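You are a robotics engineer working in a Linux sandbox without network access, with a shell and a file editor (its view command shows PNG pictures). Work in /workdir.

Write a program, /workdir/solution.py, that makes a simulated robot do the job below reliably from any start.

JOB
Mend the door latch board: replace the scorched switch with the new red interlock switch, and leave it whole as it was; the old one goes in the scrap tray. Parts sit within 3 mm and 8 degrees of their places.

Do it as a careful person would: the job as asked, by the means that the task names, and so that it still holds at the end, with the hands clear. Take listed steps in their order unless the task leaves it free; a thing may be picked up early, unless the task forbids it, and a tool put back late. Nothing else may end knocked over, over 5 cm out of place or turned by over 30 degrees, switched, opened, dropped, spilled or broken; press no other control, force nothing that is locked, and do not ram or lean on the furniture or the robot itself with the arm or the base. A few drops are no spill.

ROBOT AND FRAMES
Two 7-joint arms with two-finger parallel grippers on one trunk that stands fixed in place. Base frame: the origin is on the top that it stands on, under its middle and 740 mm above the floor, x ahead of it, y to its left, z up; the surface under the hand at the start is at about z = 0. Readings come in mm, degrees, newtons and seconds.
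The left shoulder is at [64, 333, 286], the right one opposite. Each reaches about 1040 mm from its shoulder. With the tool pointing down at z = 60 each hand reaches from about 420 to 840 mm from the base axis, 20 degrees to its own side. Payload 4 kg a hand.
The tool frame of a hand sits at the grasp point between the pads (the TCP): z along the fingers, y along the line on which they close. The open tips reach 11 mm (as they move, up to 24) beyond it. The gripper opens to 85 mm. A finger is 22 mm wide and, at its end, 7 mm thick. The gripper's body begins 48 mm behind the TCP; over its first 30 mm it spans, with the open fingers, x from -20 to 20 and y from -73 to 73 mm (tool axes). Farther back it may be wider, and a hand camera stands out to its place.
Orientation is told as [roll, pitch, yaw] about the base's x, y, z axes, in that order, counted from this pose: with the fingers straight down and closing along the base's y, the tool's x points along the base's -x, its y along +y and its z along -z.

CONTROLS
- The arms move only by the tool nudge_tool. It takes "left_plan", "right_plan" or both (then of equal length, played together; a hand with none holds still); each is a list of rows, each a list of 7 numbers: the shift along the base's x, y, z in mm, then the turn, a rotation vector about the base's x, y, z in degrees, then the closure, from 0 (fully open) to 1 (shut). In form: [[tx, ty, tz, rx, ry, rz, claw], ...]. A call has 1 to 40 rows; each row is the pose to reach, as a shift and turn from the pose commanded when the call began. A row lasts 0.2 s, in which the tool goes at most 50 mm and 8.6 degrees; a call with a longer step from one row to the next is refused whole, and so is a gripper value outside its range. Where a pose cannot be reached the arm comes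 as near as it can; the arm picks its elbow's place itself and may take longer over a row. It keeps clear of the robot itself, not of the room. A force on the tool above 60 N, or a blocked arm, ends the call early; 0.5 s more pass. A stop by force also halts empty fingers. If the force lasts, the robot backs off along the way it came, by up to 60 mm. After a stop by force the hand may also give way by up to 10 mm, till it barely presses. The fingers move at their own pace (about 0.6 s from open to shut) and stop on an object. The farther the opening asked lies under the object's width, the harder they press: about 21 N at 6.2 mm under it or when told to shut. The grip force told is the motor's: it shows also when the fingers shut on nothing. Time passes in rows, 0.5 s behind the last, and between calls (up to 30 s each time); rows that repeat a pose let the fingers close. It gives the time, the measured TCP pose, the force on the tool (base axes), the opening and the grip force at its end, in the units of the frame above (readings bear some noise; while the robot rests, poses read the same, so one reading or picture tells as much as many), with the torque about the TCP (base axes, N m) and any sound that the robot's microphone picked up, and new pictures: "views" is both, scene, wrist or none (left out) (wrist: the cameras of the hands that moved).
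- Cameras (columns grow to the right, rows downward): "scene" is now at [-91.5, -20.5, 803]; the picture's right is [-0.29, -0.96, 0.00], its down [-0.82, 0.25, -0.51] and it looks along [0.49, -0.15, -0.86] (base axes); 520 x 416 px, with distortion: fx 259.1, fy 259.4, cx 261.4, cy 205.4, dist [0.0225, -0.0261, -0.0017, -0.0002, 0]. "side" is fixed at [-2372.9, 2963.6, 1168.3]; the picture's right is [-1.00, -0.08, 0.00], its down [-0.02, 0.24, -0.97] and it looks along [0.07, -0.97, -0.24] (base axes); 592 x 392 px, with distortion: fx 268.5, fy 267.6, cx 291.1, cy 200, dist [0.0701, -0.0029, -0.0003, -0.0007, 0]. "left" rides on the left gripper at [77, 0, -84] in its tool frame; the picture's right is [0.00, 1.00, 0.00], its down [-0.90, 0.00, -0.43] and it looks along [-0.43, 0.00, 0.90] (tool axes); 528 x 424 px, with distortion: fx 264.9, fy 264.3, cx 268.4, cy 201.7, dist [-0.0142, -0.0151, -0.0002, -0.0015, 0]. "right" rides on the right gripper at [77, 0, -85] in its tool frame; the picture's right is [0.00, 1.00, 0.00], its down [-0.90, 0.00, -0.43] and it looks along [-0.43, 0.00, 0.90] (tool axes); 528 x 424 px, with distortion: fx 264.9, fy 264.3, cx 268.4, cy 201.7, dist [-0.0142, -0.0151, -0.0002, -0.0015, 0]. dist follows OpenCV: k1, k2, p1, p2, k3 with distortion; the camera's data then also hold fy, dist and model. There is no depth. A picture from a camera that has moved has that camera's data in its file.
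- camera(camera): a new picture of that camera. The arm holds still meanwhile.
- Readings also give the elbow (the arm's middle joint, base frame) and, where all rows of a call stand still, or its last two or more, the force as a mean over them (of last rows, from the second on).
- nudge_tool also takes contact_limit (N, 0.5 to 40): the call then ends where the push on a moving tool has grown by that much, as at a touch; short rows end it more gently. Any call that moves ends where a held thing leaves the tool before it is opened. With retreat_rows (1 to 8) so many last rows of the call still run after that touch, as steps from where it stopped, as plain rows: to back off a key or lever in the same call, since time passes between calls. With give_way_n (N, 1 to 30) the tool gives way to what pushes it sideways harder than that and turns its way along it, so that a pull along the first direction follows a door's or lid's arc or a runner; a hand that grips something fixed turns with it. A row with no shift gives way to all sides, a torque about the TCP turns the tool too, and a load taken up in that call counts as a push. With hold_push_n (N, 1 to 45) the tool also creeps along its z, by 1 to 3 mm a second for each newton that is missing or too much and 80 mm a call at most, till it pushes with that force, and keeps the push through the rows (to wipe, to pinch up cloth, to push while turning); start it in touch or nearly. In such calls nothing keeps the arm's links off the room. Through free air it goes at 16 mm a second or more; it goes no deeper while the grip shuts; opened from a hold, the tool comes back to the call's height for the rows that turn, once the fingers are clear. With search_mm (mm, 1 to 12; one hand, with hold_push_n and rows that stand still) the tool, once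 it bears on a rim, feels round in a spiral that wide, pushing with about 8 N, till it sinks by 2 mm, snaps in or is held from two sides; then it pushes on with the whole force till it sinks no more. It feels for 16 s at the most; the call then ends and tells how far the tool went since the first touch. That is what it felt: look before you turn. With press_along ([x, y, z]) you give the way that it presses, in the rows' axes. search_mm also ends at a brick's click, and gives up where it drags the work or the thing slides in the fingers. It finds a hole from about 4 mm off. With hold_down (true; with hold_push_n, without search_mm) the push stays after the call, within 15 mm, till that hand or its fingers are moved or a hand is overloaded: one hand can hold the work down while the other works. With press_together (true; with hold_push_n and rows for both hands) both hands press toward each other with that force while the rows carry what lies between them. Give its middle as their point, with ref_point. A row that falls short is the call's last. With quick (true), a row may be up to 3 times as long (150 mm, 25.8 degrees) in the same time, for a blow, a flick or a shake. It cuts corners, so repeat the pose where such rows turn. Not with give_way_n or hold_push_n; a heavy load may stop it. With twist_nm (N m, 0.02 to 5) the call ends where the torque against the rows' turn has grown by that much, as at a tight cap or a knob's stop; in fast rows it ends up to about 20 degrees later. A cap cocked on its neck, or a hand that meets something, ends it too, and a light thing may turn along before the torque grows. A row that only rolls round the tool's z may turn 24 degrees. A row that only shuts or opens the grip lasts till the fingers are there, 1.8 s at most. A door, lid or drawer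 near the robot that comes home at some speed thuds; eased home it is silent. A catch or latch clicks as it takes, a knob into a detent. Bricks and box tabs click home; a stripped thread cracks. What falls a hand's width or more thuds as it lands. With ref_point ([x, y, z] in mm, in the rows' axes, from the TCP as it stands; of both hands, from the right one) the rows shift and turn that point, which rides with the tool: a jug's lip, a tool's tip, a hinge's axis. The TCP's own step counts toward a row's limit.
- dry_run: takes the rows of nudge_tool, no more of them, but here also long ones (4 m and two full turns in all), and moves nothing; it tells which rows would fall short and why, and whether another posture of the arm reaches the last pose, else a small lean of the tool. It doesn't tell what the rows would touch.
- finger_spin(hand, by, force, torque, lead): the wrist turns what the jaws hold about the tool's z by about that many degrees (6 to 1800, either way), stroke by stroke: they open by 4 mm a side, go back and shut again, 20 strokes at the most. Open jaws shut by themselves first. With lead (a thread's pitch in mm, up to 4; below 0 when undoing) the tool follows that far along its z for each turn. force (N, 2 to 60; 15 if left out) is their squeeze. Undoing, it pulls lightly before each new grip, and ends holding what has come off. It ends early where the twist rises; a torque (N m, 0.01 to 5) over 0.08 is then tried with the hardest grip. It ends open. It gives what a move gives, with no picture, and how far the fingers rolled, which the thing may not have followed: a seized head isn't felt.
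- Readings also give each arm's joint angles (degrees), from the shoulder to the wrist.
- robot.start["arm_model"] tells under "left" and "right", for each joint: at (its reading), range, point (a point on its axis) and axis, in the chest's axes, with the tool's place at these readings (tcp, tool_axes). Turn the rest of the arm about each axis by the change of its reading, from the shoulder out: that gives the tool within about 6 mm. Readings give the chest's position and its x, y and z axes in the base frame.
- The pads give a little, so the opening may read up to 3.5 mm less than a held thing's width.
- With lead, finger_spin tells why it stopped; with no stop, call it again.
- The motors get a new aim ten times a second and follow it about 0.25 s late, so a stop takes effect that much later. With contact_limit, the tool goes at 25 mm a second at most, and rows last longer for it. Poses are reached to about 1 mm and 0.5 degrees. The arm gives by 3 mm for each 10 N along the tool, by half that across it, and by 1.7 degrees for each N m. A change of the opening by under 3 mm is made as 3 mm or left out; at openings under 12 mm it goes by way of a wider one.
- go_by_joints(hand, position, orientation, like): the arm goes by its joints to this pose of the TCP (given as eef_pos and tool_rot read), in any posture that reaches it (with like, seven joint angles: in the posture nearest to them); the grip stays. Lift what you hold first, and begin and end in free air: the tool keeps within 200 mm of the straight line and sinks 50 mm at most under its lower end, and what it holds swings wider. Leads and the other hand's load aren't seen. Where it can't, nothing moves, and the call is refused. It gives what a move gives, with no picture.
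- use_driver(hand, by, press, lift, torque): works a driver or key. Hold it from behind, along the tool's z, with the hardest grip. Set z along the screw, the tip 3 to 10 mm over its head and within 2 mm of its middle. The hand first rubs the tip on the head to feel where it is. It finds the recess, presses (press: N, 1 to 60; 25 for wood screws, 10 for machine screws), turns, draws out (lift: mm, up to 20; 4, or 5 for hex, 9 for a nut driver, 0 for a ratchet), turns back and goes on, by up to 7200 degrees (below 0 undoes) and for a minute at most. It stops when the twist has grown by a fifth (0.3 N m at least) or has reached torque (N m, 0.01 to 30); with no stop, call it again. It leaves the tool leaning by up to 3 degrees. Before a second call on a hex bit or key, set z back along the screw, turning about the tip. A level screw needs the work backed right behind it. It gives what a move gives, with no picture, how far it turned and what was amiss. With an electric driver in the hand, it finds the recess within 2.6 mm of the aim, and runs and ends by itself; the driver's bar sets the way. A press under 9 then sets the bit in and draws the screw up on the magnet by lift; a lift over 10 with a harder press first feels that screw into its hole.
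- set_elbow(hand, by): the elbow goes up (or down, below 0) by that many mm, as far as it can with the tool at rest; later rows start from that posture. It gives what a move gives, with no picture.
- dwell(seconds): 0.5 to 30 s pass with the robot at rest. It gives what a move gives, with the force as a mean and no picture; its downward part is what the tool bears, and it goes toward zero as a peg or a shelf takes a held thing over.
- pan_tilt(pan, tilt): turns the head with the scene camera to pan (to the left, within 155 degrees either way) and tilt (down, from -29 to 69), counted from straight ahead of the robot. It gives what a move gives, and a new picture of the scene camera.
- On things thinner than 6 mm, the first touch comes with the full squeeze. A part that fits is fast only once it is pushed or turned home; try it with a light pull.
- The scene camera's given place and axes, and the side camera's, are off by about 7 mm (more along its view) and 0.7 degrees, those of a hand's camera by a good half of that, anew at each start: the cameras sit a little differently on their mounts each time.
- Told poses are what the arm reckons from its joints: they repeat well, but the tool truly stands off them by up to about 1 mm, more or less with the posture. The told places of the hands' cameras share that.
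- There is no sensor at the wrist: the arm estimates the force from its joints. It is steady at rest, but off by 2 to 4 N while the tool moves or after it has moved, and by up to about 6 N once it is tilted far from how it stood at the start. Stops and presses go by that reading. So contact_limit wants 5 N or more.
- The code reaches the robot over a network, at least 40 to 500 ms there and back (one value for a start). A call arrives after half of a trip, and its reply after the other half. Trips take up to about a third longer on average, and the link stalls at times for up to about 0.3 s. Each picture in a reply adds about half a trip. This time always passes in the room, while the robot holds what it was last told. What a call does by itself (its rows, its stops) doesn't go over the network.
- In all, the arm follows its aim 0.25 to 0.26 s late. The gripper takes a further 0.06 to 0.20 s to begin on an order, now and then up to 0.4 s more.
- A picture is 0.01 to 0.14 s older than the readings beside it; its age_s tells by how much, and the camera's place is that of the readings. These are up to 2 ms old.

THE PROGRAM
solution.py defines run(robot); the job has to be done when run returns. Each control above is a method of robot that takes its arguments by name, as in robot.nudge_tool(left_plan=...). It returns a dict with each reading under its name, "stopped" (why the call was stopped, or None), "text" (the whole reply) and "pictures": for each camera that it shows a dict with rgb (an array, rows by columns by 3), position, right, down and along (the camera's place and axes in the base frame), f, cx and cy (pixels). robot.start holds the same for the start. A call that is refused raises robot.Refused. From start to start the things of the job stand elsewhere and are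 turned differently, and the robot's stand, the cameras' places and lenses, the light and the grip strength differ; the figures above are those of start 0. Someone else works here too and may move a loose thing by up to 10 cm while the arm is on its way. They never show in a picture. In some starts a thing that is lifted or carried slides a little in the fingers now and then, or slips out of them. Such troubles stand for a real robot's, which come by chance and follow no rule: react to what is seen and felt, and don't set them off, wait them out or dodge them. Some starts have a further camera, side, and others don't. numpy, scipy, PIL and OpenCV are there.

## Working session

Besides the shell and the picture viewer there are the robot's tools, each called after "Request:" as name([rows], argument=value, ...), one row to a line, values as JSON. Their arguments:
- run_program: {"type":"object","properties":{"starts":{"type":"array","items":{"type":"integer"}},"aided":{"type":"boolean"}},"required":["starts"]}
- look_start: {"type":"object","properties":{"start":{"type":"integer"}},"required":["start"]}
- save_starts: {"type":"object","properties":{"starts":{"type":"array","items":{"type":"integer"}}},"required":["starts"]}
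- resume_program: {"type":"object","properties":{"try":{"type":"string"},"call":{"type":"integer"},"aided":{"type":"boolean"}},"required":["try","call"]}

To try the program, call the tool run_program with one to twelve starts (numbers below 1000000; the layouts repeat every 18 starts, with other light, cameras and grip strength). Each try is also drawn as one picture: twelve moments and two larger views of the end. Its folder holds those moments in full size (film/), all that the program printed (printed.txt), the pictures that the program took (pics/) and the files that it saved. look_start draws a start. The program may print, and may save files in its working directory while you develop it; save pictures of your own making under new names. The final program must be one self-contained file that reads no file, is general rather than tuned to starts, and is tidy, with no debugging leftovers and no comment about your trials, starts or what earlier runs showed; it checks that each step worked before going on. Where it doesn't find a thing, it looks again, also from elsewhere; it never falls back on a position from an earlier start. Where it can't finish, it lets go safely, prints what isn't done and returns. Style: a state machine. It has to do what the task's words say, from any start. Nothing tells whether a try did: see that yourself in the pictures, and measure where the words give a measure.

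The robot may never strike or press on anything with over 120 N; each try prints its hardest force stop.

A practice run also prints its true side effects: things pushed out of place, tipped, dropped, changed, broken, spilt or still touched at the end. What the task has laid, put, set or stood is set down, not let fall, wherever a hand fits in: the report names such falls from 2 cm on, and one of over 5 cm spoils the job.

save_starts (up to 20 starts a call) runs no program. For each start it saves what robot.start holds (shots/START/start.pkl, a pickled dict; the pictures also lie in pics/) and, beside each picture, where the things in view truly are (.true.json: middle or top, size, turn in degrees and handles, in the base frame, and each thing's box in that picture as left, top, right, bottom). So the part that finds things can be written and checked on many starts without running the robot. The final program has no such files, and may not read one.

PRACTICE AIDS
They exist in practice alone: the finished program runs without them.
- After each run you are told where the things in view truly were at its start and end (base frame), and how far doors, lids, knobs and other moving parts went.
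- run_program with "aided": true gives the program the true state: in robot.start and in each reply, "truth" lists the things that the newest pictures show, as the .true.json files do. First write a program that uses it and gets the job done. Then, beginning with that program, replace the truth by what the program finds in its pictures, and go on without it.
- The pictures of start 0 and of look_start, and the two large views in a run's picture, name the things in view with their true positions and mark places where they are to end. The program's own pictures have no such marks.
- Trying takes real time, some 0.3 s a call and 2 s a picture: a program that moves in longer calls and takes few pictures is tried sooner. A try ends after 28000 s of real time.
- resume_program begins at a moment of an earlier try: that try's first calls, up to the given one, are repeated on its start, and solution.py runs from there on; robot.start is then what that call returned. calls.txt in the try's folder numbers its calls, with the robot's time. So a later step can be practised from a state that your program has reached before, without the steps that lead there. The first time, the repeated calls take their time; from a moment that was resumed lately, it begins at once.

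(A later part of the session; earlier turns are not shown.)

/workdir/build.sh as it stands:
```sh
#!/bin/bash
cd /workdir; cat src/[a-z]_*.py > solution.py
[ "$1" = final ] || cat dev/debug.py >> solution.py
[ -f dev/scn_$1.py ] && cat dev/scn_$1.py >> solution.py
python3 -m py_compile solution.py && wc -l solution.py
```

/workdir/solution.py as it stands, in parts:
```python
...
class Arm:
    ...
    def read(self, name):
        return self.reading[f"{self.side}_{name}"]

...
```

```bash
cd /workdir && ls runs/037_start19/pics | tail -8; cat dev/ex.py | head -30; cat > dev/last.py <<'E'
import sys,glob,cv2,numpy as np
rows=[]
for r in sys.argv[1:]:
    fs=sorted(glob.glob(f'{r}/pics/*.png'))[-3:]
    ims=[cv2.resize(cv2.imread(f),(528,424)) for f in fs]
    row=np.hstack(ims); cv2.putText(row,r,(5,20),cv2.FONT_HERSHEY_SIMPLEX,.6,(255,255,255),2); rows.append(row)
cv2.imwrite('view/last.png',np.vstack(rows))
E
python3 dev/last.py runs/037_start19 runs/037_start55; grep -h "mount" runs/037_*/log.txt | cut -c1-220
```

```text
204_right.json
204_right.png
206_right.json
206_right.png
208_right.json
208_right.png
212_right.json
212_right.png
# crops round the examined part: ex.py RUN N [N...]  (RUN/N also)
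import sys
exec(open('dev/base.py').read())
def load_ex(run,n):
    e=pickle.load(open(f'runs/{run}/ex{n:03d}.pkl','rb'))
    ds=[pickle.load(open(f'runs/{run}/v{k:03d}.pkl','rb')) for k in range(n-e['count']+1,n+1)]
    vs=[mk(d,Pose(*d['mount'])) for d in ds]
    room=Room([]); th=[room.leaflet,room.board,room.tray,*room.parts]
    for i,t in enumerate(th):
        k=t.name+str(i)
        if k in ds[-1]['things']: t.pose=Pose(*ds[-1]['things'][k]); t.lost=False
    for p,pl in zip(room.parts,e['places']): p.place=Place[pl]
    part=room.parts[e['index']]
    return room,part,vs,e
if __name__=='__main__':
    run=sys.argv[1]; ims=[]
    for a in sys.argv[2:]:
        r,n=a.split('/') if '/' in a else (run,a)
        room,part,vs,e=load_ex(r,int(n))
        try: room.examine(part,vs)
        except Trouble as t: print(t)
        print(a,part.name,part.centre,part.pose.R[2],[ (x['centre'],x['tilt']) for x in e['truth'] or [] if x['name']==part.name])
        h=100 if part is room.bar else 36
        for v in (vs*4)[:4]:
            c=v.project(part.centre).astype(int); c=np.clip(c,h,[528-h,424-h])
            ims.append(draw(v,[],288/(2*h),(c[0]-h,c[1]-h,c[0]+h,c[1]+h)))
    save(ims,4)
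    fit BOARD [221.41 145.07   0.  ] y-114.5 t-0.0 d=[-1.36  0.58  0.  ] dy=0.47 sup=0.90 mount [ 0.97 -1.03 -4.48] [-0.17  0.23  0.17]
    fit BOARD [221.87 146.49   0.  ] y-114.7 t-0.0 d=[-2.16 -0.09  0.  ] dy=0.30 sup=0.90 mount [ 4.   -2.18 -2.83] [-0.14  0.29  0.35]
    fit BOARD [222.87 145.64   0.  ] y-114.6 t-0.0 d=[-3.85  0.46  0.  ] dy=0.42 sup=0.90 mount [ 7.19 -1.01  4.67] [ 0.19  0.55 -0.18]
    fit BOARD [ 361.03 -274.27    0.  ] y-55.8 t-0.0 d=[-0.98 -1.47  0.  ] dy=-0.82 sup=0.94 mount [ 5.22 -1.86  5.44] [ 0.06 -0.02 -0.11]
    fit BOARD [ 361.36 -274.03    0.  ] y-55.6 t-0.0 d=[-1.65 -2.62  0.  ] dy=-0.56 sup=0.99 mount [-1.06 -0.09  3.04] [-0.1   0.03 -0.38]
```

View /workdir/view/last.png

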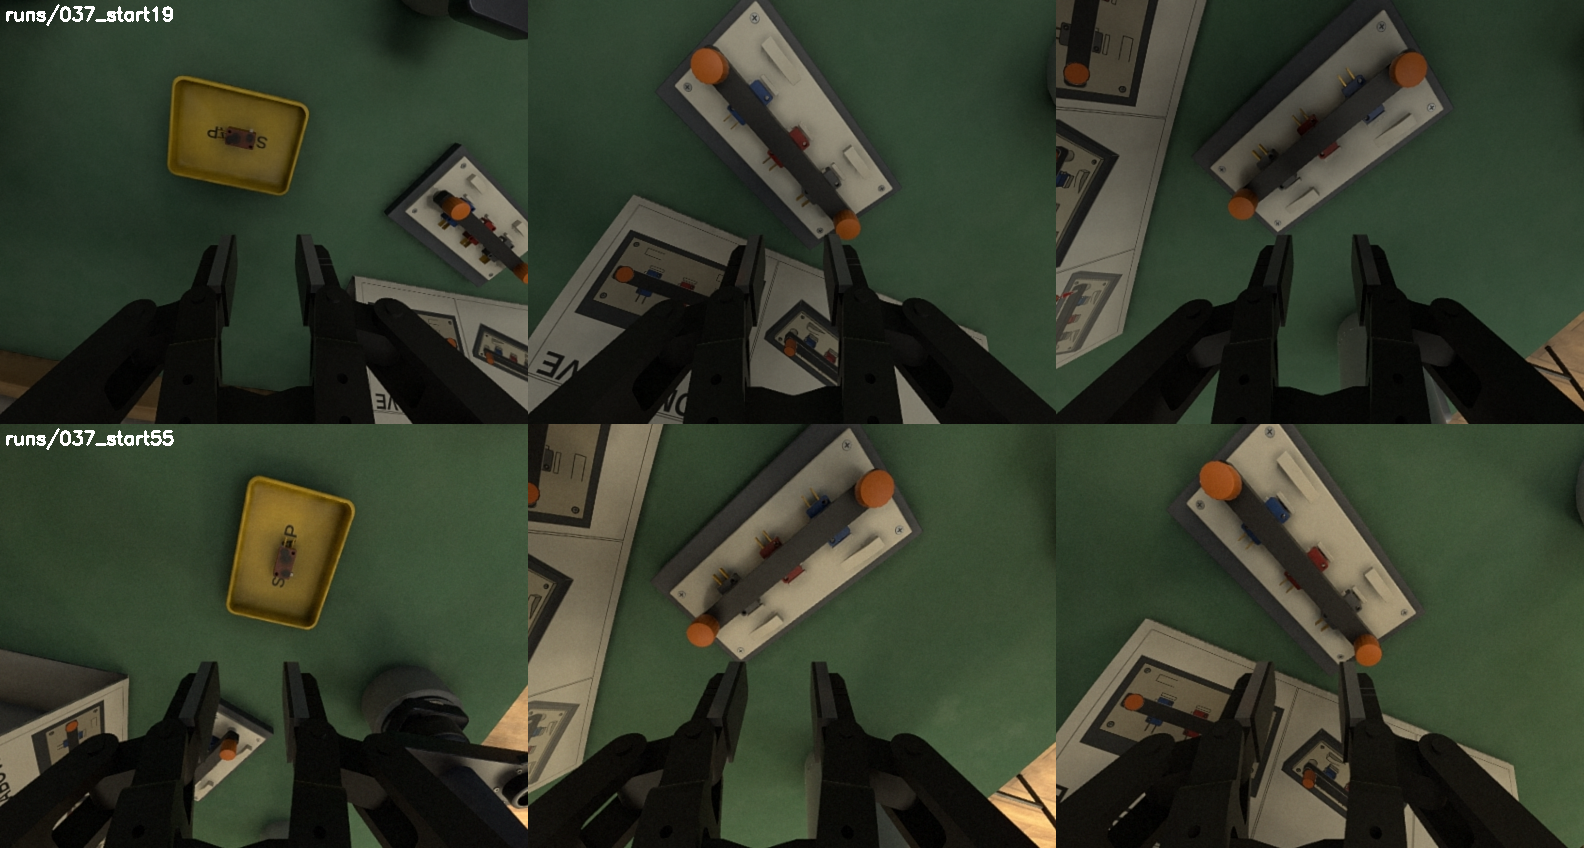

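```bash
cd /workdir && cat dev/scn_drop.py && ./build.sh drop
```

```text
# ---- practice scenario: the load is let fall at random moments of the real job
_rows = Arm.run_rows
_DROPS = [3]; _RNG = [None]
def _dropping(arm, poses, **options):
    if _RNG[0] is None: _RNG[0] = np.random.default_rng(int(abs(arm.pose.p[0]) * 1000 + abs(arm.pose.p[1]) * 77))
    rng = _RNG[0]
    if arm.load and not options and _DROPS[0] and arm.opening < 40 and len(poses) > 1 and poses[0] is not poses[1] and rng.random() < 0.11:
        _DROPS[0] -= 1
        k = rng.integers(len(poses))
        _rows(arm, poses[:k + 1])
        part = arm.load; arm.load = None
        _log("   DROP", part.name, _ps(arm.pose))
        arm.claw = 1 - (arm.opening + 8) / FULL_OPENING
        rest = poses[k + 1:k + 4] if rng.random() < .7 else []
        _rows(arm, [arm.aim] * 2 + rest + [(rest or [arm.aim])[-1]] * 2)
        arm.load = part; arm.claw = 1.0
        return _rows(arm, [arm.aim] * 4)
    return _rows(arm, poses, **options)
Arm.run_rows = _dropping
1945 solution.py
```

Request:
run_program(starts=[2,11,15], aided=true)

```text
start 2: the program ran to its end; ended at 407 s after 230 calls; force stops 0; side effects: none; picture: runs/038_start2/film.png
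truly, at the start (base frame, mm): latch board middle [251.0, 51.0, 24.0], turned -114.0 degrees; grey monitor switch middle [270.0, 85.0, 24.0], turned -114.0 degrees; blue sensing switch middle [238.0, 12.0, 24.0], turned -114.0 degrees; keeper bar middle [251.0, 51.0, 34.0], turned -114.0 degrees; retainer cap middle [278.0, 113.0, 47.0], turned -114.0 degrees; scorched switch middle [254.0, 48.0, 24.0], turned -114.0 degrees; scrap top [237.0, -185.0, 4.0], turned -90.0 degrees; leaflet middle [477.0, 53.0, 133.0], turned -81.0 degrees; scrap tray middle [237.0, -185.0, 12.0], turned -90.0 degrees
truly, at the end (base frame, mm): latch board middle [251.0, 51.0, 24.0], turned -114.0 degrees; grey monitor switch middle [270.0, 85.0, 24.0], turned -114.0 degrees; red interlock switch middle [254.0, 48.0, 24.0], turned -114.0 degrees; blue sensing switch middle [238.0, 12.0, 24.0], turned -114.0 degrees; keeper bar middle [251.0, 51.0, 34.0], turned -114.0 degrees; retainer cap middle [278.0, 113.0, 47.0], turned -114.0 degrees; retainer cap middle [223.0, -11.0, 47.0], turned -119.0 degrees; scorched switch middle [242.0, -189.0, 9.0], turned -120.0 degrees; scrap top [237.0, -185.0, 4.0], turned -90.0 degrees; leaflet middle [477.0, 53.0, 133.0], turned -81.0 degrees; scrap tray middle [237.0, -185.0, 12.0], turned -90.0 degrees
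REMOVE_BAR: the keeper bar slipped out of the fingers
FIT_CAP: the retainer cap slipped out of the fingers
The latch board is mended.

start 11: the program ran to its end; ended at 368 s after 203 calls; force stops 0; side effects: none; picture: runs/038_start11/film.png
truly, at the start (base frame, mm): latch board middle [280.0, 114.0, 24.0], turned -93.0 degrees; grey monitor switch middle [286.0, 152.0, 24.0], turned -93.0 degrees; red interlock switch middle [176.0, -156.0, 5.0], turned 117.0 degrees; blue sensing switch middle [283.0, 72.0, 24.0], turned -93.0 degrees; keeper bar middle [280.0, 114.0, 34.0], turned -93.0 degrees; retainer cap middle [284.0, 181.0, 47.0], turned -93.0 degrees; retainer cap middle [277.0, 46.0, 47.0], turned -93.0 degrees; scorched switch middle [285.0, 112.0, 24.0], turned -93.0 degrees; scrap top [287.0, -235.0, 4.0], turned -90.0 degrees; leaflet middle [571.0, -21.0, 133.0], turned -93.0 degrees; scrap tray middle [287.0, -235.0, 12.0], turned -90.0 degrees
truly, at the end (base frame, mm): latch board middle [280.0, 113.0, 24.0], turned -93.0 degrees; grey monitor switch middle [286.0, 152.0, 24.0], turned -93.0 degrees; red interlock switch middle [284.0, 112.0, 24.0], turned -93.0 degrees; blue sensing switch middle [283.0, 72.0, 24.0], turned -93.0 degrees; keeper bar middle [281.0, 114.0, 34.0], turned -93.0 degrees; retainer cap middle [284.0, 181.0, 47.0], turned -44.0 degrees; retainer cap middle [277.0, 46.0, 47.0], turned 91.0 degrees; scorched switch middle [293.0, -237.0, 9.0], turned -90.0 degrees; scrap top [287.0, -235.0, 4.0], turned -90.0 degrees; leaflet middle [571.0, -21.0, 133.0], turned -93.0 degrees; scrap tray middle [287.0, -235.0, 12.0], turned -90.0 degrees
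REMOVE_CAP: the retainer cap slipped out of the fingers
REMOVE_CAP: the retainer cap slipped out of the fingers
FIT_SWITCH: the hand is not over the red interlock switch
The latch board is mended.

start 15: the program ran to its end; ended at 582 s after 264 calls; force stops 0; side effects: none; picture: runs/038_start15/film.png
truly, at the start (base frame, mm): latch board middle [227.0, -3.0, 24.0], turned -83.0 degrees; grey monitor switch middle [227.0, 36.0, 24.0], turned -83.0 degrees; red interlock switch middle [201.0, 232.0, 5.0], turned -25.0 degrees; blue sensing switch middle [236.0, -43.0, 24.0], turned -83.0 degrees; keeper bar middle [227.0, -3.0, 34.0], turned -83.0 degrees; retainer cap middle [220.0, 65.0, 47.0], turned -83.0 degrees; retainer cap middle [235.0, -70.0, 47.0], turned -83.0 degrees; scorched switch middle [232.0, -3.0, 24.0], turned -83.0 degrees; scrap top [237.0, -185.0, 4.0], turned -90.0 degrees; leaflet middle [486.0, -3.0, 133.0], turned -89.0 degrees; scrap tray middle [237.0, -185.0, 12.0], turned -90.0 degrees
truly, at the end (base frame, mm): latch board middle [227.0, -3.0, 24.0], turned -83.0 degrees; grey monitor switch middle [227.0, 36.0, 24.0], turned -83.0 degrees; red interlock switch middle [232.0, -4.0, 24.0], turned -84.0 degrees; blue sensing switch middle [236.0, -43.0, 24.0], turned -83.0 degrees; keeper bar middle [227.0, -3.0, 34.0], turned -84.0 degrees; retainer cap middle [220.0, 65.0, 47.0], turned -84.0 degrees; retainer cap middle [235.0, -70.0, 47.0], turned 94.0 degrees; scorched switch middle [240.0, -188.0, 9.0], turned -90.0 degrees; scrap top [237.0, -185.0, 4.0], turned -90.0 degrees; scrap tray middle [237.0, -185.0, 12.0], turned -90.0 degrees; leaflet middle [486.0, -3.0, 133.0], turned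 -89.0 degrees
FIT_SWITCH: the red interlock switch slipped out of the fingers
FIT_BAR: the keeper bar slipped out of the fingers
FIT_CAP: the retainer cap slipped out of the fingers
The latch board is mended.
```

```bash
cd /workdir && grep -n -B6 -A3 "not over" runs/038_start11/log.txt | cut -c1-200 | head -30; ./build.sh final && awk 'length>100' solution.py | wc -l && grep -nE "open\(|pickle|truth|imwrite|_log|TODO|debug|start [0-9]|trial|np\.load|import os|import sys" solution.py; python3 - <<'E'
import ast,re,collections
src=open('/workdir/solution.py').read(); t=ast.parse(src)
words=collections.Counter(re.findall(r'[A-Za-z_][A-Za-z_0-9]*',src))
names=set()
for n in ast.walk(t):
    if isinstance(n,(ast.FunctionDef,ast.ClassDef)): names.add(n.name)
    if isinstance(n,ast.Name) and isinstance(n.ctx,ast.Store): names.add(n.id)
    if isinstance(n,ast.Attribute) and isinstance(n.ctx,ast.Store): names.add(n.attr)
    if isinstance(n,ast.arg): names.add(n.arg)
    if isinstance(n,ast.alias): names.add(n.asname or n.name)
print('used once:',[n for n in names if words[n]<2])
import builtins
loads={n.id for n in ast.walk(t) if isinstance(n,ast.Name) and isinstance(n.ctx,ast.Load)}
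exc={n.name for n in ast.walk(t) if isinstance(n,ast.ExceptHandler)}
print('undefined:',[n for n in loads if n not in names and n not in exc and not hasattr(builtins,n)])
E
md5sum solution.py; cp solution.py dev/final_039.py
```

```text
158-    fit SWITCH [ 180.78 -155.23    0.  ] y115.7 t-0.0 d=[4.31 1.32 0.  ] dy=-4.33 sup=0.86
159-  #109 nudge l n=2 d=[  4.5   1.5 -53.9]  -> [ 176.2 -158.4   46.1] [ 0.1 -0.1 25.8] F=[ 0.7  0.2 -0.7] o=25.3 el=588  
160-  look v032 left [ 176.2 -158.4   46.1] y25.8 t-0.1
161-    fit SWITCH [ 177.94 -152.28    0.  ] y110.1 t-0.0 d=[-2.84  2.95  0.  ] dy=-5.61 sup=0.16
162-    spot ['SWITCH'] 0.87 [ 198.78 -143.23    0.  ] y110.0 t-0.0
163-    fit SWITCH [ 197.94 -143.29    0.  ] y116.8 t-0.0 d=[-0.83 -0.05  0.  ] dy=6.81 sup=0.72
164:!! the hand is not over the red interlock switch
165-== recover t=217.9 cpu=53
166-  #111 nudge l n=4 d=[0. 0. 0.]  -> [ 176.2 -158.1   46.1] [ 0.1 -0.1 25.4] F=[ 0.6  0.  -1.1] o=29.2 el=588  
167-  #112 nudge l n=6 d=[ 0.   0.  53.9]  -> [ 176.7 -157.6  100. ] [ 0.1  0.  25.4] F=[ 0.2  0.7 -0.5] o=29.2 el=613  
1844 solution.py
0
used once: ['__matmul__']
undefined: []
c7891bcff02c346d2c08f23d4d218a49  solution.py
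```

Request:
run_program(starts=[67,68,69,70,71,72,73,74,75,76,77,78], aided=false)

```text
start 67: the program ran to its end; ended at 288 s after 171 calls; force stops 0; side effects: none; picture: runs/039_start67/film.png
truly, at the start (base frame, mm): latch board middle [28.0, 164.0, 24.0], turned -49.0 degrees; red interlock switch middle [187.0, 351.0, 5.0], turned -26.0 degrees; keeper bar middle [28.0, 164.0, 34.0], turned -49.0 degrees; scrap top [238.0, 36.0, 4.0], turned -23.0 degrees; scrap tray middle [238.0, 36.0, 12.0], turned -23.0 degrees; leaflet middle [487.0, 220.0, 133.0], turned -97.0 degrees
truly, at the end (base frame, mm): latch board middle [28.0, 164.0, 24.0], turned -49.0 degrees; grey monitor switch middle [6.0, 196.0, 24.0], turned -49.0 degrees; red interlock switch middle [32.0, 166.0, 24.0], turned -49.0 degrees; blue sensing switch middle [58.0, 135.0, 24.0], turned -49.0 degrees; keeper bar middle [27.0, 164.0, 34.0], turned -49.0 degrees; retainer cap middle [-17.0, 215.0, 47.0], turned -48.0 degrees; retainer cap middle [72.0, 112.0, 47.0], turned -49.0 degrees; scorched switch middle [244.0, 40.0, 9.0], turned -54.0 degrees; scrap top [238.0, 36.0, 4.0], turned -23.0 degrees; scrap tray middle [238.0, 36.0, 12.0], turned -23.0 degrees
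The latch board is mended.

start 68: the program ran to its end; ended at 349 s after 189 calls; force stops 0; side effects: none; picture: runs/039_start68/film.png
truly, at the start (base frame, mm): latch board middle [246.0, -21.0, 24.0], turned -92.0 degrees; red interlock switch middle [166.0, 119.0, 5.0], turned 154.0 degrees; keeper bar middle [246.0, -21.0, 34.0], turned -92.0 degrees; retainer cap middle [248.0, 47.0, 47.0], turned -92.0 degrees; retainer cap middle [244.0, -89.0, 47.0], turned -92.0 degrees; scrap top [287.0, -235.0, 4.0], turned -90.0 degrees; leaflet middle [470.0, 78.0, 133.0], turned -80.0 degrees; scrap tray middle [287.0, -235.0, 12.0], turned -90.0 degrees
truly, at the end (base frame, mm): latch board middle [246.0, -21.0, 24.0], turned -92.0 degrees; grey monitor switch middle [252.0, 18.0, 24.0], turned -92.0 degrees; red interlock switch middle [250.0, -22.0, 24.0], turned -92.0 degrees; blue sensing switch middle [249.0, -62.0, 24.0], turned -92.0 degrees; keeper bar middle [246.0, -20.0, 34.0], turned -92.0 degrees; retainer cap middle [248.0, 47.0, 47.0], turned -93.0 degrees; retainer cap middle [244.0, -89.0, 47.0], turned -92.0 degrees; scorched switch middle [293.0, -236.0, 9.0], turned -90.0 degrees; scrap top [287.0, -235.0, 4.0], turned -90.0 degrees; leaflet middle [470.0, 78.0, 133.0], turned -80.0 degrees; scrap tray middle [287.0, -235.0, 12.0], turned -90.0 degrees
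The latch board is mended.

start 69: the program ran to its end; ended at 433 s after 187 calls; force stops 0; side effects: none; picture: runs/039_start69/film.png
truly, at the start (base frame, mm): latch board middle [227.0, -3.0, 24.0], turned -83.0 degrees; grey monitor switch middle [227.0, 36.0, 24.0], turned -83.0 degrees; red interlock switch middle [201.0, 232.0, 5.0], turned -25.0 degrees; blue sensing switch middle [236.0, -43.0, 24.0], turned -83.0 degrees; keeper bar middle [227.0, -3.0, 34.0], turned -83.0 degrees; retainer cap middle [220.0, 65.0, 47.0], turned -83.0 degrees; retainer cap middle [235.0, -70.0, 47.0], turned -83.0 degrees; scorched switch middle [232.0, -3.0, 24.0], turned -83.0 degrees; scrap top [237.0, -185.0, 4.0], turned -90.0 degrees; leaflet middle [486.0, -3.0, 133.0], turned -89.0 degrees; scrap tray middle [237.0, -185.0, 12.0], turned -90.0 degrees
truly, at the end (base frame, mm): latch board middle [227.0, -3.0, 24.0], turned -83.0 degrees; grey monitor switch middle [227.0, 36.0, 24.0], turned -83.0 degrees; red interlock switch middle [232.0, -3.0, 24.0], turned -83.0 degrees; blue sensing switch middle [236.0, -43.0, 24.0], turned -83.0 degrees; keeper bar middle [228.0, -3.0, 34.0], turned -84.0 degrees; retainer cap middle [220.0, 65.0, 47.0], turned -84.0 degrees; retainer cap middle [235.0, -70.0, 47.0], turned -83.0 degrees; scorched switch middle [244.0, -188.0, 9.0], turned -90.0 degrees; scrap top [237.0, -185.0, 4.0], turned -90.0 degrees; scrap tray middle [237.0, -185.0, 12.0], turned -90.0 degrees; leaflet middle [486.0, -3.0, 133.0], turned -89.0 degrees
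The latch board is mended.

start 70: the program ran to its end; ended at 290 s after 171 calls; force stops 0; side effects: none; picture: runs/039_start70/film.png
truly, at the start (base frame, mm): latch board middle [222.0, 47.0, 24.0], turned -16.0 degrees; grey monitor switch middle [186.0, 61.0, 24.0], turned -16.0 degrees; red interlock switch middle [218.0, 264.0, 5.0], turned 154.0 degrees; blue sensing switch middle [263.0, 39.0, 24.0], turned -16.0 degrees; keeper bar middle [222.0, 47.0, 34.0], turned -16.0 degrees; retainer cap middle [157.0, 65.0, 47.0], turned -16.0 degrees; retainer cap middle [288.0, 28.0, 47.0], turned -16.0 degrees; scrap top [237.0, -185.0, 4.0], turned -90.0 degrees; leaflet middle [475.0, 138.0, 133.0], turned -79.0 degrees; scrap tray middle [237.0, -185.0, 12.0], turned -90.0 degrees
truly, at the end (base frame, mm): latch board middle [222.0, 47.0, 24.0], turned -16.0 degrees; grey monitor switch middle [186.0, 61.0, 24.0], turned -16.0 degrees; red interlock switch middle [224.0, 50.0, 24.0], turned -16.0 degrees; blue sensing switch middle [263.0, 40.0, 24.0], turned -16.0 degrees; keeper bar middle [223.0, 47.0, 34.0], turned -16.0 degrees; retainer cap middle [157.0, 65.0, 47.0], turned -15.0 degrees; retainer cap middle [288.0, 28.0, 47.0], turned -14.0 degrees; scorched switch middle [242.0, -186.0, 9.0], turned -30.0 degrees; scrap top [237.0, -185.0, 4.0], turned -90.0 degrees; leaflet middle [475.0, 138.0, 133.0], turned -79.0 degrees; scrap tray middle [237.0, -185.0, 12.0], turned -90.0 degrees
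The latch board is mended.

start 71: the program ran to its end; ended at 298 s after 172 calls; force stops 0; side effects: none; picture: runs/039_start71/film.png
truly, at the start (base frame, mm): latch board middle [219.0, 16.0, 24.0], turned -68.0 degrees; grey monitor switch middle [209.0, 53.0, 24.0], turned -68.0 degrees; red interlock switch middle [248.0, 183.0, 5.0], turned 78.0 degrees; blue sensing switch middle [239.0, -21.0, 24.0], turned -68.0 degrees; keeper bar middle [219.0, 16.0, 34.0], turned -68.0 degrees; retainer cap middle [194.0, 79.0, 47.0], turned -68.0 degrees; retainer cap middle [245.0, -47.0, 47.0], turned -68.0 degrees; scorched switch middle [224.0, 16.0, 24.0], turned -68.0 degrees; scrap top [237.0, -185.0, 4.0], turned -90.0 degrees; leaflet middle [516.0, -16.0, 133.0], turned -84.0 degrees; scrap tray middle [237.0, -185.0, 12.0], turned -90.0 degrees
truly, at the end (base frame, mm): latch board middle [219.0, 16.0, 24.0], turned -68.0 degrees; grey monitor switch middle [209.0, 53.0, 24.0], turned -68.0 degrees; red interlock switch middle [223.0, 16.0, 24.0], turned -68.0 degrees; blue sensing switch middle [239.0, -21.0, 24.0], turned -68.0 degrees; keeper bar middle [219.0, 15.0, 34.0], turned -68.0 degrees; retainer cap middle [194.0, 79.0, 47.0], turned -67.0 degrees; retainer cap middle [245.0, -47.0, 47.0], turned -68.0 degrees; scorched switch middle [240.0, -187.0, 9.0], turned -60.0 degrees; scrap top [237.0, -185.0, 4.0], turned -90.0 degrees; scrap tray middle [237.0, -185.0, 12.0], turned -90.0 degrees; leaflet middle [516.0, -16.0, 133.0], turned -84.0 degrees
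The latch board is mended.

start 72: the program ran to its end; ended at 362 s after 194 calls; force stops 0; side effects: none; picture: runs/039_start72/film.png
truly, at the start (base frame, mm): latch board middle [377.0, -217.0, 24.0], turned -24.0 degrees; grey monitor switch middle [344.0, -198.0, 24.0], turned -24.0 degrees; red interlock switch middle [213.0, -115.0, 5.0], turned -129.0 degrees; blue sensing switch middle [417.0, -230.0, 24.0], turned -24.0 degrees; keeper bar middle [377.0, -217.0, 34.0], turned -24.0 degrees; retainer cap middle [315.0, -190.0, 47.0], turned -24.0 degrees; retainer cap middle [439.0, -245.0, 47.0], turned -24.0 degrees; scorched switch middle [380.0, -214.0, 24.0], turned -24.0 degrees; scrap top [511.0, -387.0, 4.0], turned -45.0 degrees; leaflet middle [551.0, -71.0, 133.0], turned -40.0 degrees; scrap tray middle [511.0, -387.0, 12.0], turned -45.0 degrees
truly, at the end (base frame, mm): latch board middle [377.0, -217.0, 24.0], turned -24.0 degrees; grey monitor switch middle [344.0, -198.0, 24.0], turned -24.0 degrees; red interlock switch middle [380.0, -214.0, 24.0], turned -24.0 degrees; blue sensing switch middle [417.0, -230.0, 24.0], turned -24.0 degrees; keeper bar middle [378.0, -217.0, 34.0], turned -24.0 degrees; retainer cap middle [315.0, -190.0, 47.0], turned -25.0 degrees; retainer cap middle [439.0, -245.0, 47.0], turned -23.0 degrees; scorched switch middle [516.0, -380.0, 9.0], turned -15.0 degrees; scrap top [511.0, -387.0, 4.0], turned -45.0 degrees; leaflet middle [551.0, -71.0, 133.0], turned -40.0 degrees; scrap tray middle [511.0, -387.0, 12.0], turned -45.0 degrees
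The latch board is mended.

start 73: the program ran to its end; ended at 350 s after 168 calls; force stops 0; side effects: none; picture: runs/039_start73/film.png
truly, at the start (base frame, mm): latch board middle [227.0, 143.0, 24.0], turned -115.0 degrees; grey monitor switch middle [246.0, 176.0, 24.0], turned -115.0 degrees; red interlock switch middle [99.0, 27.0, 5.0], turned 154.0 degrees; blue sensing switch middle [213.0, 103.0, 24.0], turned -115.0 degrees; keeper bar middle [227.0, 143.0, 34.0], turned -115.0 degrees; retainer cap middle [255.0, 205.0, 47.0], turned -115.0 degrees; retainer cap middle [198.0, 81.0, 47.0], turned -115.0 degrees; scorched switch middle [230.0, 140.0, 24.0], turned -115.0 degrees; scrap top [187.0, -135.0, 4.0], turned -90.0 degrees; leaflet middle [428.0, 249.0, 133.0], turned -91.0 degrees; scrap tray middle [187.0, -135.0, 12.0], turned -90.0 degrees
truly, at the end (base frame, mm): latch board middle [226.0, 143.0, 24.0], turned -115.0 degrees; grey monitor switch middle [246.0, 176.0, 24.0], turned -115.0 degrees; red interlock switch middle [230.0, 140.0, 24.0], turned -114.0 degrees; blue sensing switch middle [213.0, 103.0, 24.0], turned -115.0 degrees; keeper bar middle [227.0, 143.0, 34.0], turned -114.0 degrees; retainer cap middle [255.0, 205.0, 47.0], turned -113.0 degrees; retainer cap middle [198.0, 81.0, 47.0], turned -116.0 degrees; scorched switch middle [186.0, -142.0, 9.0], turned -180.0 degrees; scrap top [187.0, -135.0, 4.0], turned -90.0 degrees; leaflet middle [428.0, 249.0, 133.0], turned -91.0 degrees; scrap tray middle [187.0, -135.0, 12.0], turned -90.0 degrees
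The latch board is mended.

start 74: the program ran to its end; ended at 345 s after 192 calls; force stops 0; side effects: none; picture: runs/039_start74/film.png
truly, at the start (base frame, mm): latch board middle [251.0, 51.0, 24.0], turned -114.0 degrees; grey monitor switch middle [270.0, 85.0, 24.0], turned -114.0 degrees; red interlock switch middle [217.0, 221.0, 5.0], turned 73.0 degrees; blue sensing switch middle [238.0, 12.0, 24.0], turned -114.0 degrees; keeper bar middle [251.0, 51.0, 34.0], turned -114.0 degrees; retainer cap middle [278.0, 113.0, 47.0], turned -114.0 degrees; retainer cap middle [223.0, -11.0, 47.0], turned -114.0 degrees; scorched switch middle [254.0, 48.0, 24.0], turned -114.0 degrees; scrap top [237.0, -185.0, 4.0], turned -90.0 degrees; leaflet middle [477.0, 53.0, 133.0], turned -81.0 degrees; scrap tray middle [237.0, -185.0, 12.0], turned -90.0 degrees
truly, at the end (base frame, mm): latch board middle [250.0, 51.0, 24.0], turned -114.0 degrees; grey monitor switch middle [270.0, 85.0, 24.0], turned -114.0 degrees; red interlock switch middle [254.0, 48.0, 24.0], turned -114.0 degrees; blue sensing switch middle [238.0, 12.0, 24.0], turned -114.0 degrees; keeper bar middle [251.0, 51.0, 34.0], turned -114.0 degrees; retainer cap middle [278.0, 113.0, 47.0], turned -113.0 degrees; retainer cap middle [223.0, -11.0, 47.0], turned -116.0 degrees; scorched switch middle [242.0, -189.0, 9.0], turned -120.0 degrees; scrap top [237.0, -185.0, 4.0], turned -90.0 degrees; leaflet middle [477.0, 53.0, 133.0], turned -81.0 degrees; scrap tray middle [237.0, -185.0, 12.0], turned -90.0 degrees
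The latch board is mended.

start 75: the program ran to its end; ended at 315 s after 186 calls; force stops 0; side effects: none; picture: runs/039_start75/film.png
truly, at the start (base frame, mm): latch board middle [301.0, -131.0, 24.0], turned -41.0 degrees; keeper bar middle [301.0, -131.0, 34.0], turned -41.0 degrees; retainer cap middle [352.0, -176.0, 47.0], turned -41.0 degrees; scrap top [440.0, -317.0, 4.0], turned -45.0 degrees; leaflet middle [490.0, -5.0, 133.0], turned -53.0 degrees; scrap tray middle [440.0, -317.0, 12.0], turned -45.0 degrees
truly, at the end (base frame, mm): latch board middle [301.0, -131.0, 24.0], turned -41.0 degrees; grey monitor switch middle [274.0, -103.0, 24.0], turned -41.0 degrees; red interlock switch middle [305.0, -129.0, 24.0], turned -41.0 degrees; blue sensing switch middle [335.0, -155.0, 24.0], turned -41.0 degrees; keeper bar middle [301.0, -131.0, 34.0], turned -41.0 degrees; retainer cap middle [249.0, -87.0, 47.0], turned -41.0 degrees; retainer cap middle [352.0, -176.0, 47.0], turned -41.0 degrees; scorched switch middle [440.0, -313.0, 9.0], turned 15.0 degrees; scrap top [440.0, -317.0, 4.0], turned -45.0 degrees; leaflet middle [490.0, -5.0, 133.0], turned -53.0 degrees; scrap tray middle [440.0, -317.0, 12.0], turned -45.0 degrees
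The latch board is mended.

start 76: the program ran to its end; ended at 376 s after 194 calls; force stops 0; side effects: none; picture: runs/039_start76/film.png
truly, at the start (base frame, mm): latch board middle [305.0, -338.0, 24.0], turned 7.0 degrees; grey monitor switch middle [266.0, -338.0, 24.0], turned 7.0 degrees; red interlock switch middle [371.0, -205.0, 5.0], turned 54.0 degrees; blue sensing switch middle [346.0, -329.0, 24.0], turned 7.0 degrees; keeper bar middle [305.0, -338.0, 34.0], turned 7.0 degrees; retainer cap middle [237.0, -345.0, 47.0], turned 7.0 degrees; retainer cap middle [373.0, -330.0, 47.0], turned 7.0 degrees; scorched switch middle [306.0, -333.0, 24.0], turned 7.0 degrees; scrap top [511.0, -387.0, 4.0], turned -45.0 degrees; leaflet middle [529.0, -47.0, 133.0], turned -45.0 degrees; scrap tray middle [511.0, -387.0, 12.0], turned -45.0 degrees
truly, at the end (base frame, mm): latch board middle [305.0, -338.0, 24.0], turned 7.0 degrees; grey monitor switch middle [266.0, -338.0, 24.0], turned 7.0 degrees; red interlock switch middle [306.0, -333.0, 24.0], turned 7.0 degrees; blue sensing switch middle [346.0, -329.0, 24.0], turned 7.0 degrees; keeper bar middle [306.0, -338.0, 34.0], turned 7.0 degrees; retainer cap middle [237.0, -345.0, 47.0], turned 7.0 degrees; retainer cap middle [373.0, -330.0, 47.0], turned 6.0 degrees; scorched switch middle [514.0, -383.0, 9.0], turned 15.0 degrees; scrap top [511.0, -387.0, 4.0], turned -45.0 degrees; scrap tray middle [511.0, -387.0, 12.0], turned -45.0 degrees; leaflet middle [529.0, -47.0, 133.0], turned -45.0 degrees
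The latch board is mended.

start 77: the program ran to its end; ended at 277 s after 171 calls; force stops 0; side effects: none; picture: runs/039_start77/film.png
truly, at the start (base frame, mm): latch board middle [217.0, 119.0, 24.0], turned -105.0 degrees; grey monitor switch middle [231.0, 156.0, 24.0], turned -105.0 degrees; red interlock switch middle [241.0, 350.0, 5.0], turned -170.0 degrees; blue sensing switch middle [211.0, 79.0, 24.0], turned -105.0 degrees; keeper bar middle [217.0, 119.0, 34.0], turned -105.0 degrees; retainer cap middle [235.0, 185.0, 47.0], turned -105.0 degrees; retainer cap middle [199.0, 54.0, 47.0], turned -105.0 degrees; scorched switch middle [221.0, 117.0, 24.0], turned -105.0 degrees; scrap top [187.0, -135.0, 4.0], turned -90.0 degrees; leaflet middle [442.0, 168.0, 133.0], turned -78.0 degrees; scrap tray middle [187.0, -135.0, 12.0], turned -90.0 degrees
truly, at the end (base frame, mm): latch board middle [217.0, 119.0, 24.0], turned -105.0 degrees; grey monitor switch middle [231.0, 156.0, 24.0], turned -105.0 degrees; red interlock switch middle [221.0, 117.0, 24.0], turned -105.0 degrees; blue sensing switch middle [211.0, 78.0, 24.0], turned -105.0 degrees; keeper bar middle [217.0, 120.0, 34.0], turned -105.0 degrees; retainer cap middle [235.0, 185.0, 47.0], turned -104.0 degrees; retainer cap middle [199.0, 54.0, 47.0], turned -105.0 degrees; scorched switch middle [185.0, -143.0, 9.0], turned -180.0 degrees; scrap top [187.0, -135.0, 4.0], turned -90.0 degrees; leaflet middle [442.0, 168.0, 133.0], turned -78.0 degrees; scrap tray middle [187.0, -135.0, 12.0], turned -90.0 degrees
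The latch board is mended.

start 78: the program ran to its end; ended at 367 s after 193 calls; force stops 0; side effects: none; picture: runs/039_start78/film.png
truly, at the start (base frame, mm): latch board middle [207.0, 11.0, 24.0], turned -135.0 degrees; grey monitor switch middle [237.0, 36.0, 24.0], turned -135.0 degrees; red interlock switch middle [234.0, 179.0, 5.0], turned -96.0 degrees; keeper bar middle [207.0, 11.0, 34.0], turned -135.0 degrees; retainer cap middle [255.0, 59.0, 47.0], turned -135.0 degrees; scorched switch middle [209.0, 8.0, 24.0], turned -135.0 degrees; leaflet middle [472.0, 10.0, 133.0], turned -75.0 degrees; scrap tray middle [237.0, -185.0, 12.0], turned -90.0 degrees
truly, at the end (base frame, mm): latch board middle [207.0, 11.0, 24.0], turned -135.0 degrees; grey monitor switch middle [237.0, 36.0, 24.0], turned -135.0 degrees; red interlock switch middle [209.0, 8.0, 24.0], turned -135.0 degrees; blue sensing switch middle [181.0, -21.0, 24.0], turned -135.0 degrees; keeper bar middle [207.0, 11.0, 34.0], turned -135.0 degrees; retainer cap middle [255.0, 59.0, 47.0], turned -135.0 degrees; retainer cap middle [159.0, -36.0, 47.0], turned -135.0 degrees; scorched switch middle [240.0, -191.0, 9.0], turned -149.0 degrees; scrap tray middle [237.0, -185.0, 12.0], turned -90.0 degrees; leaflet middle [472.0, 10.0, 133.0], turned -75.0 degrees
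The latch board is mended.
```

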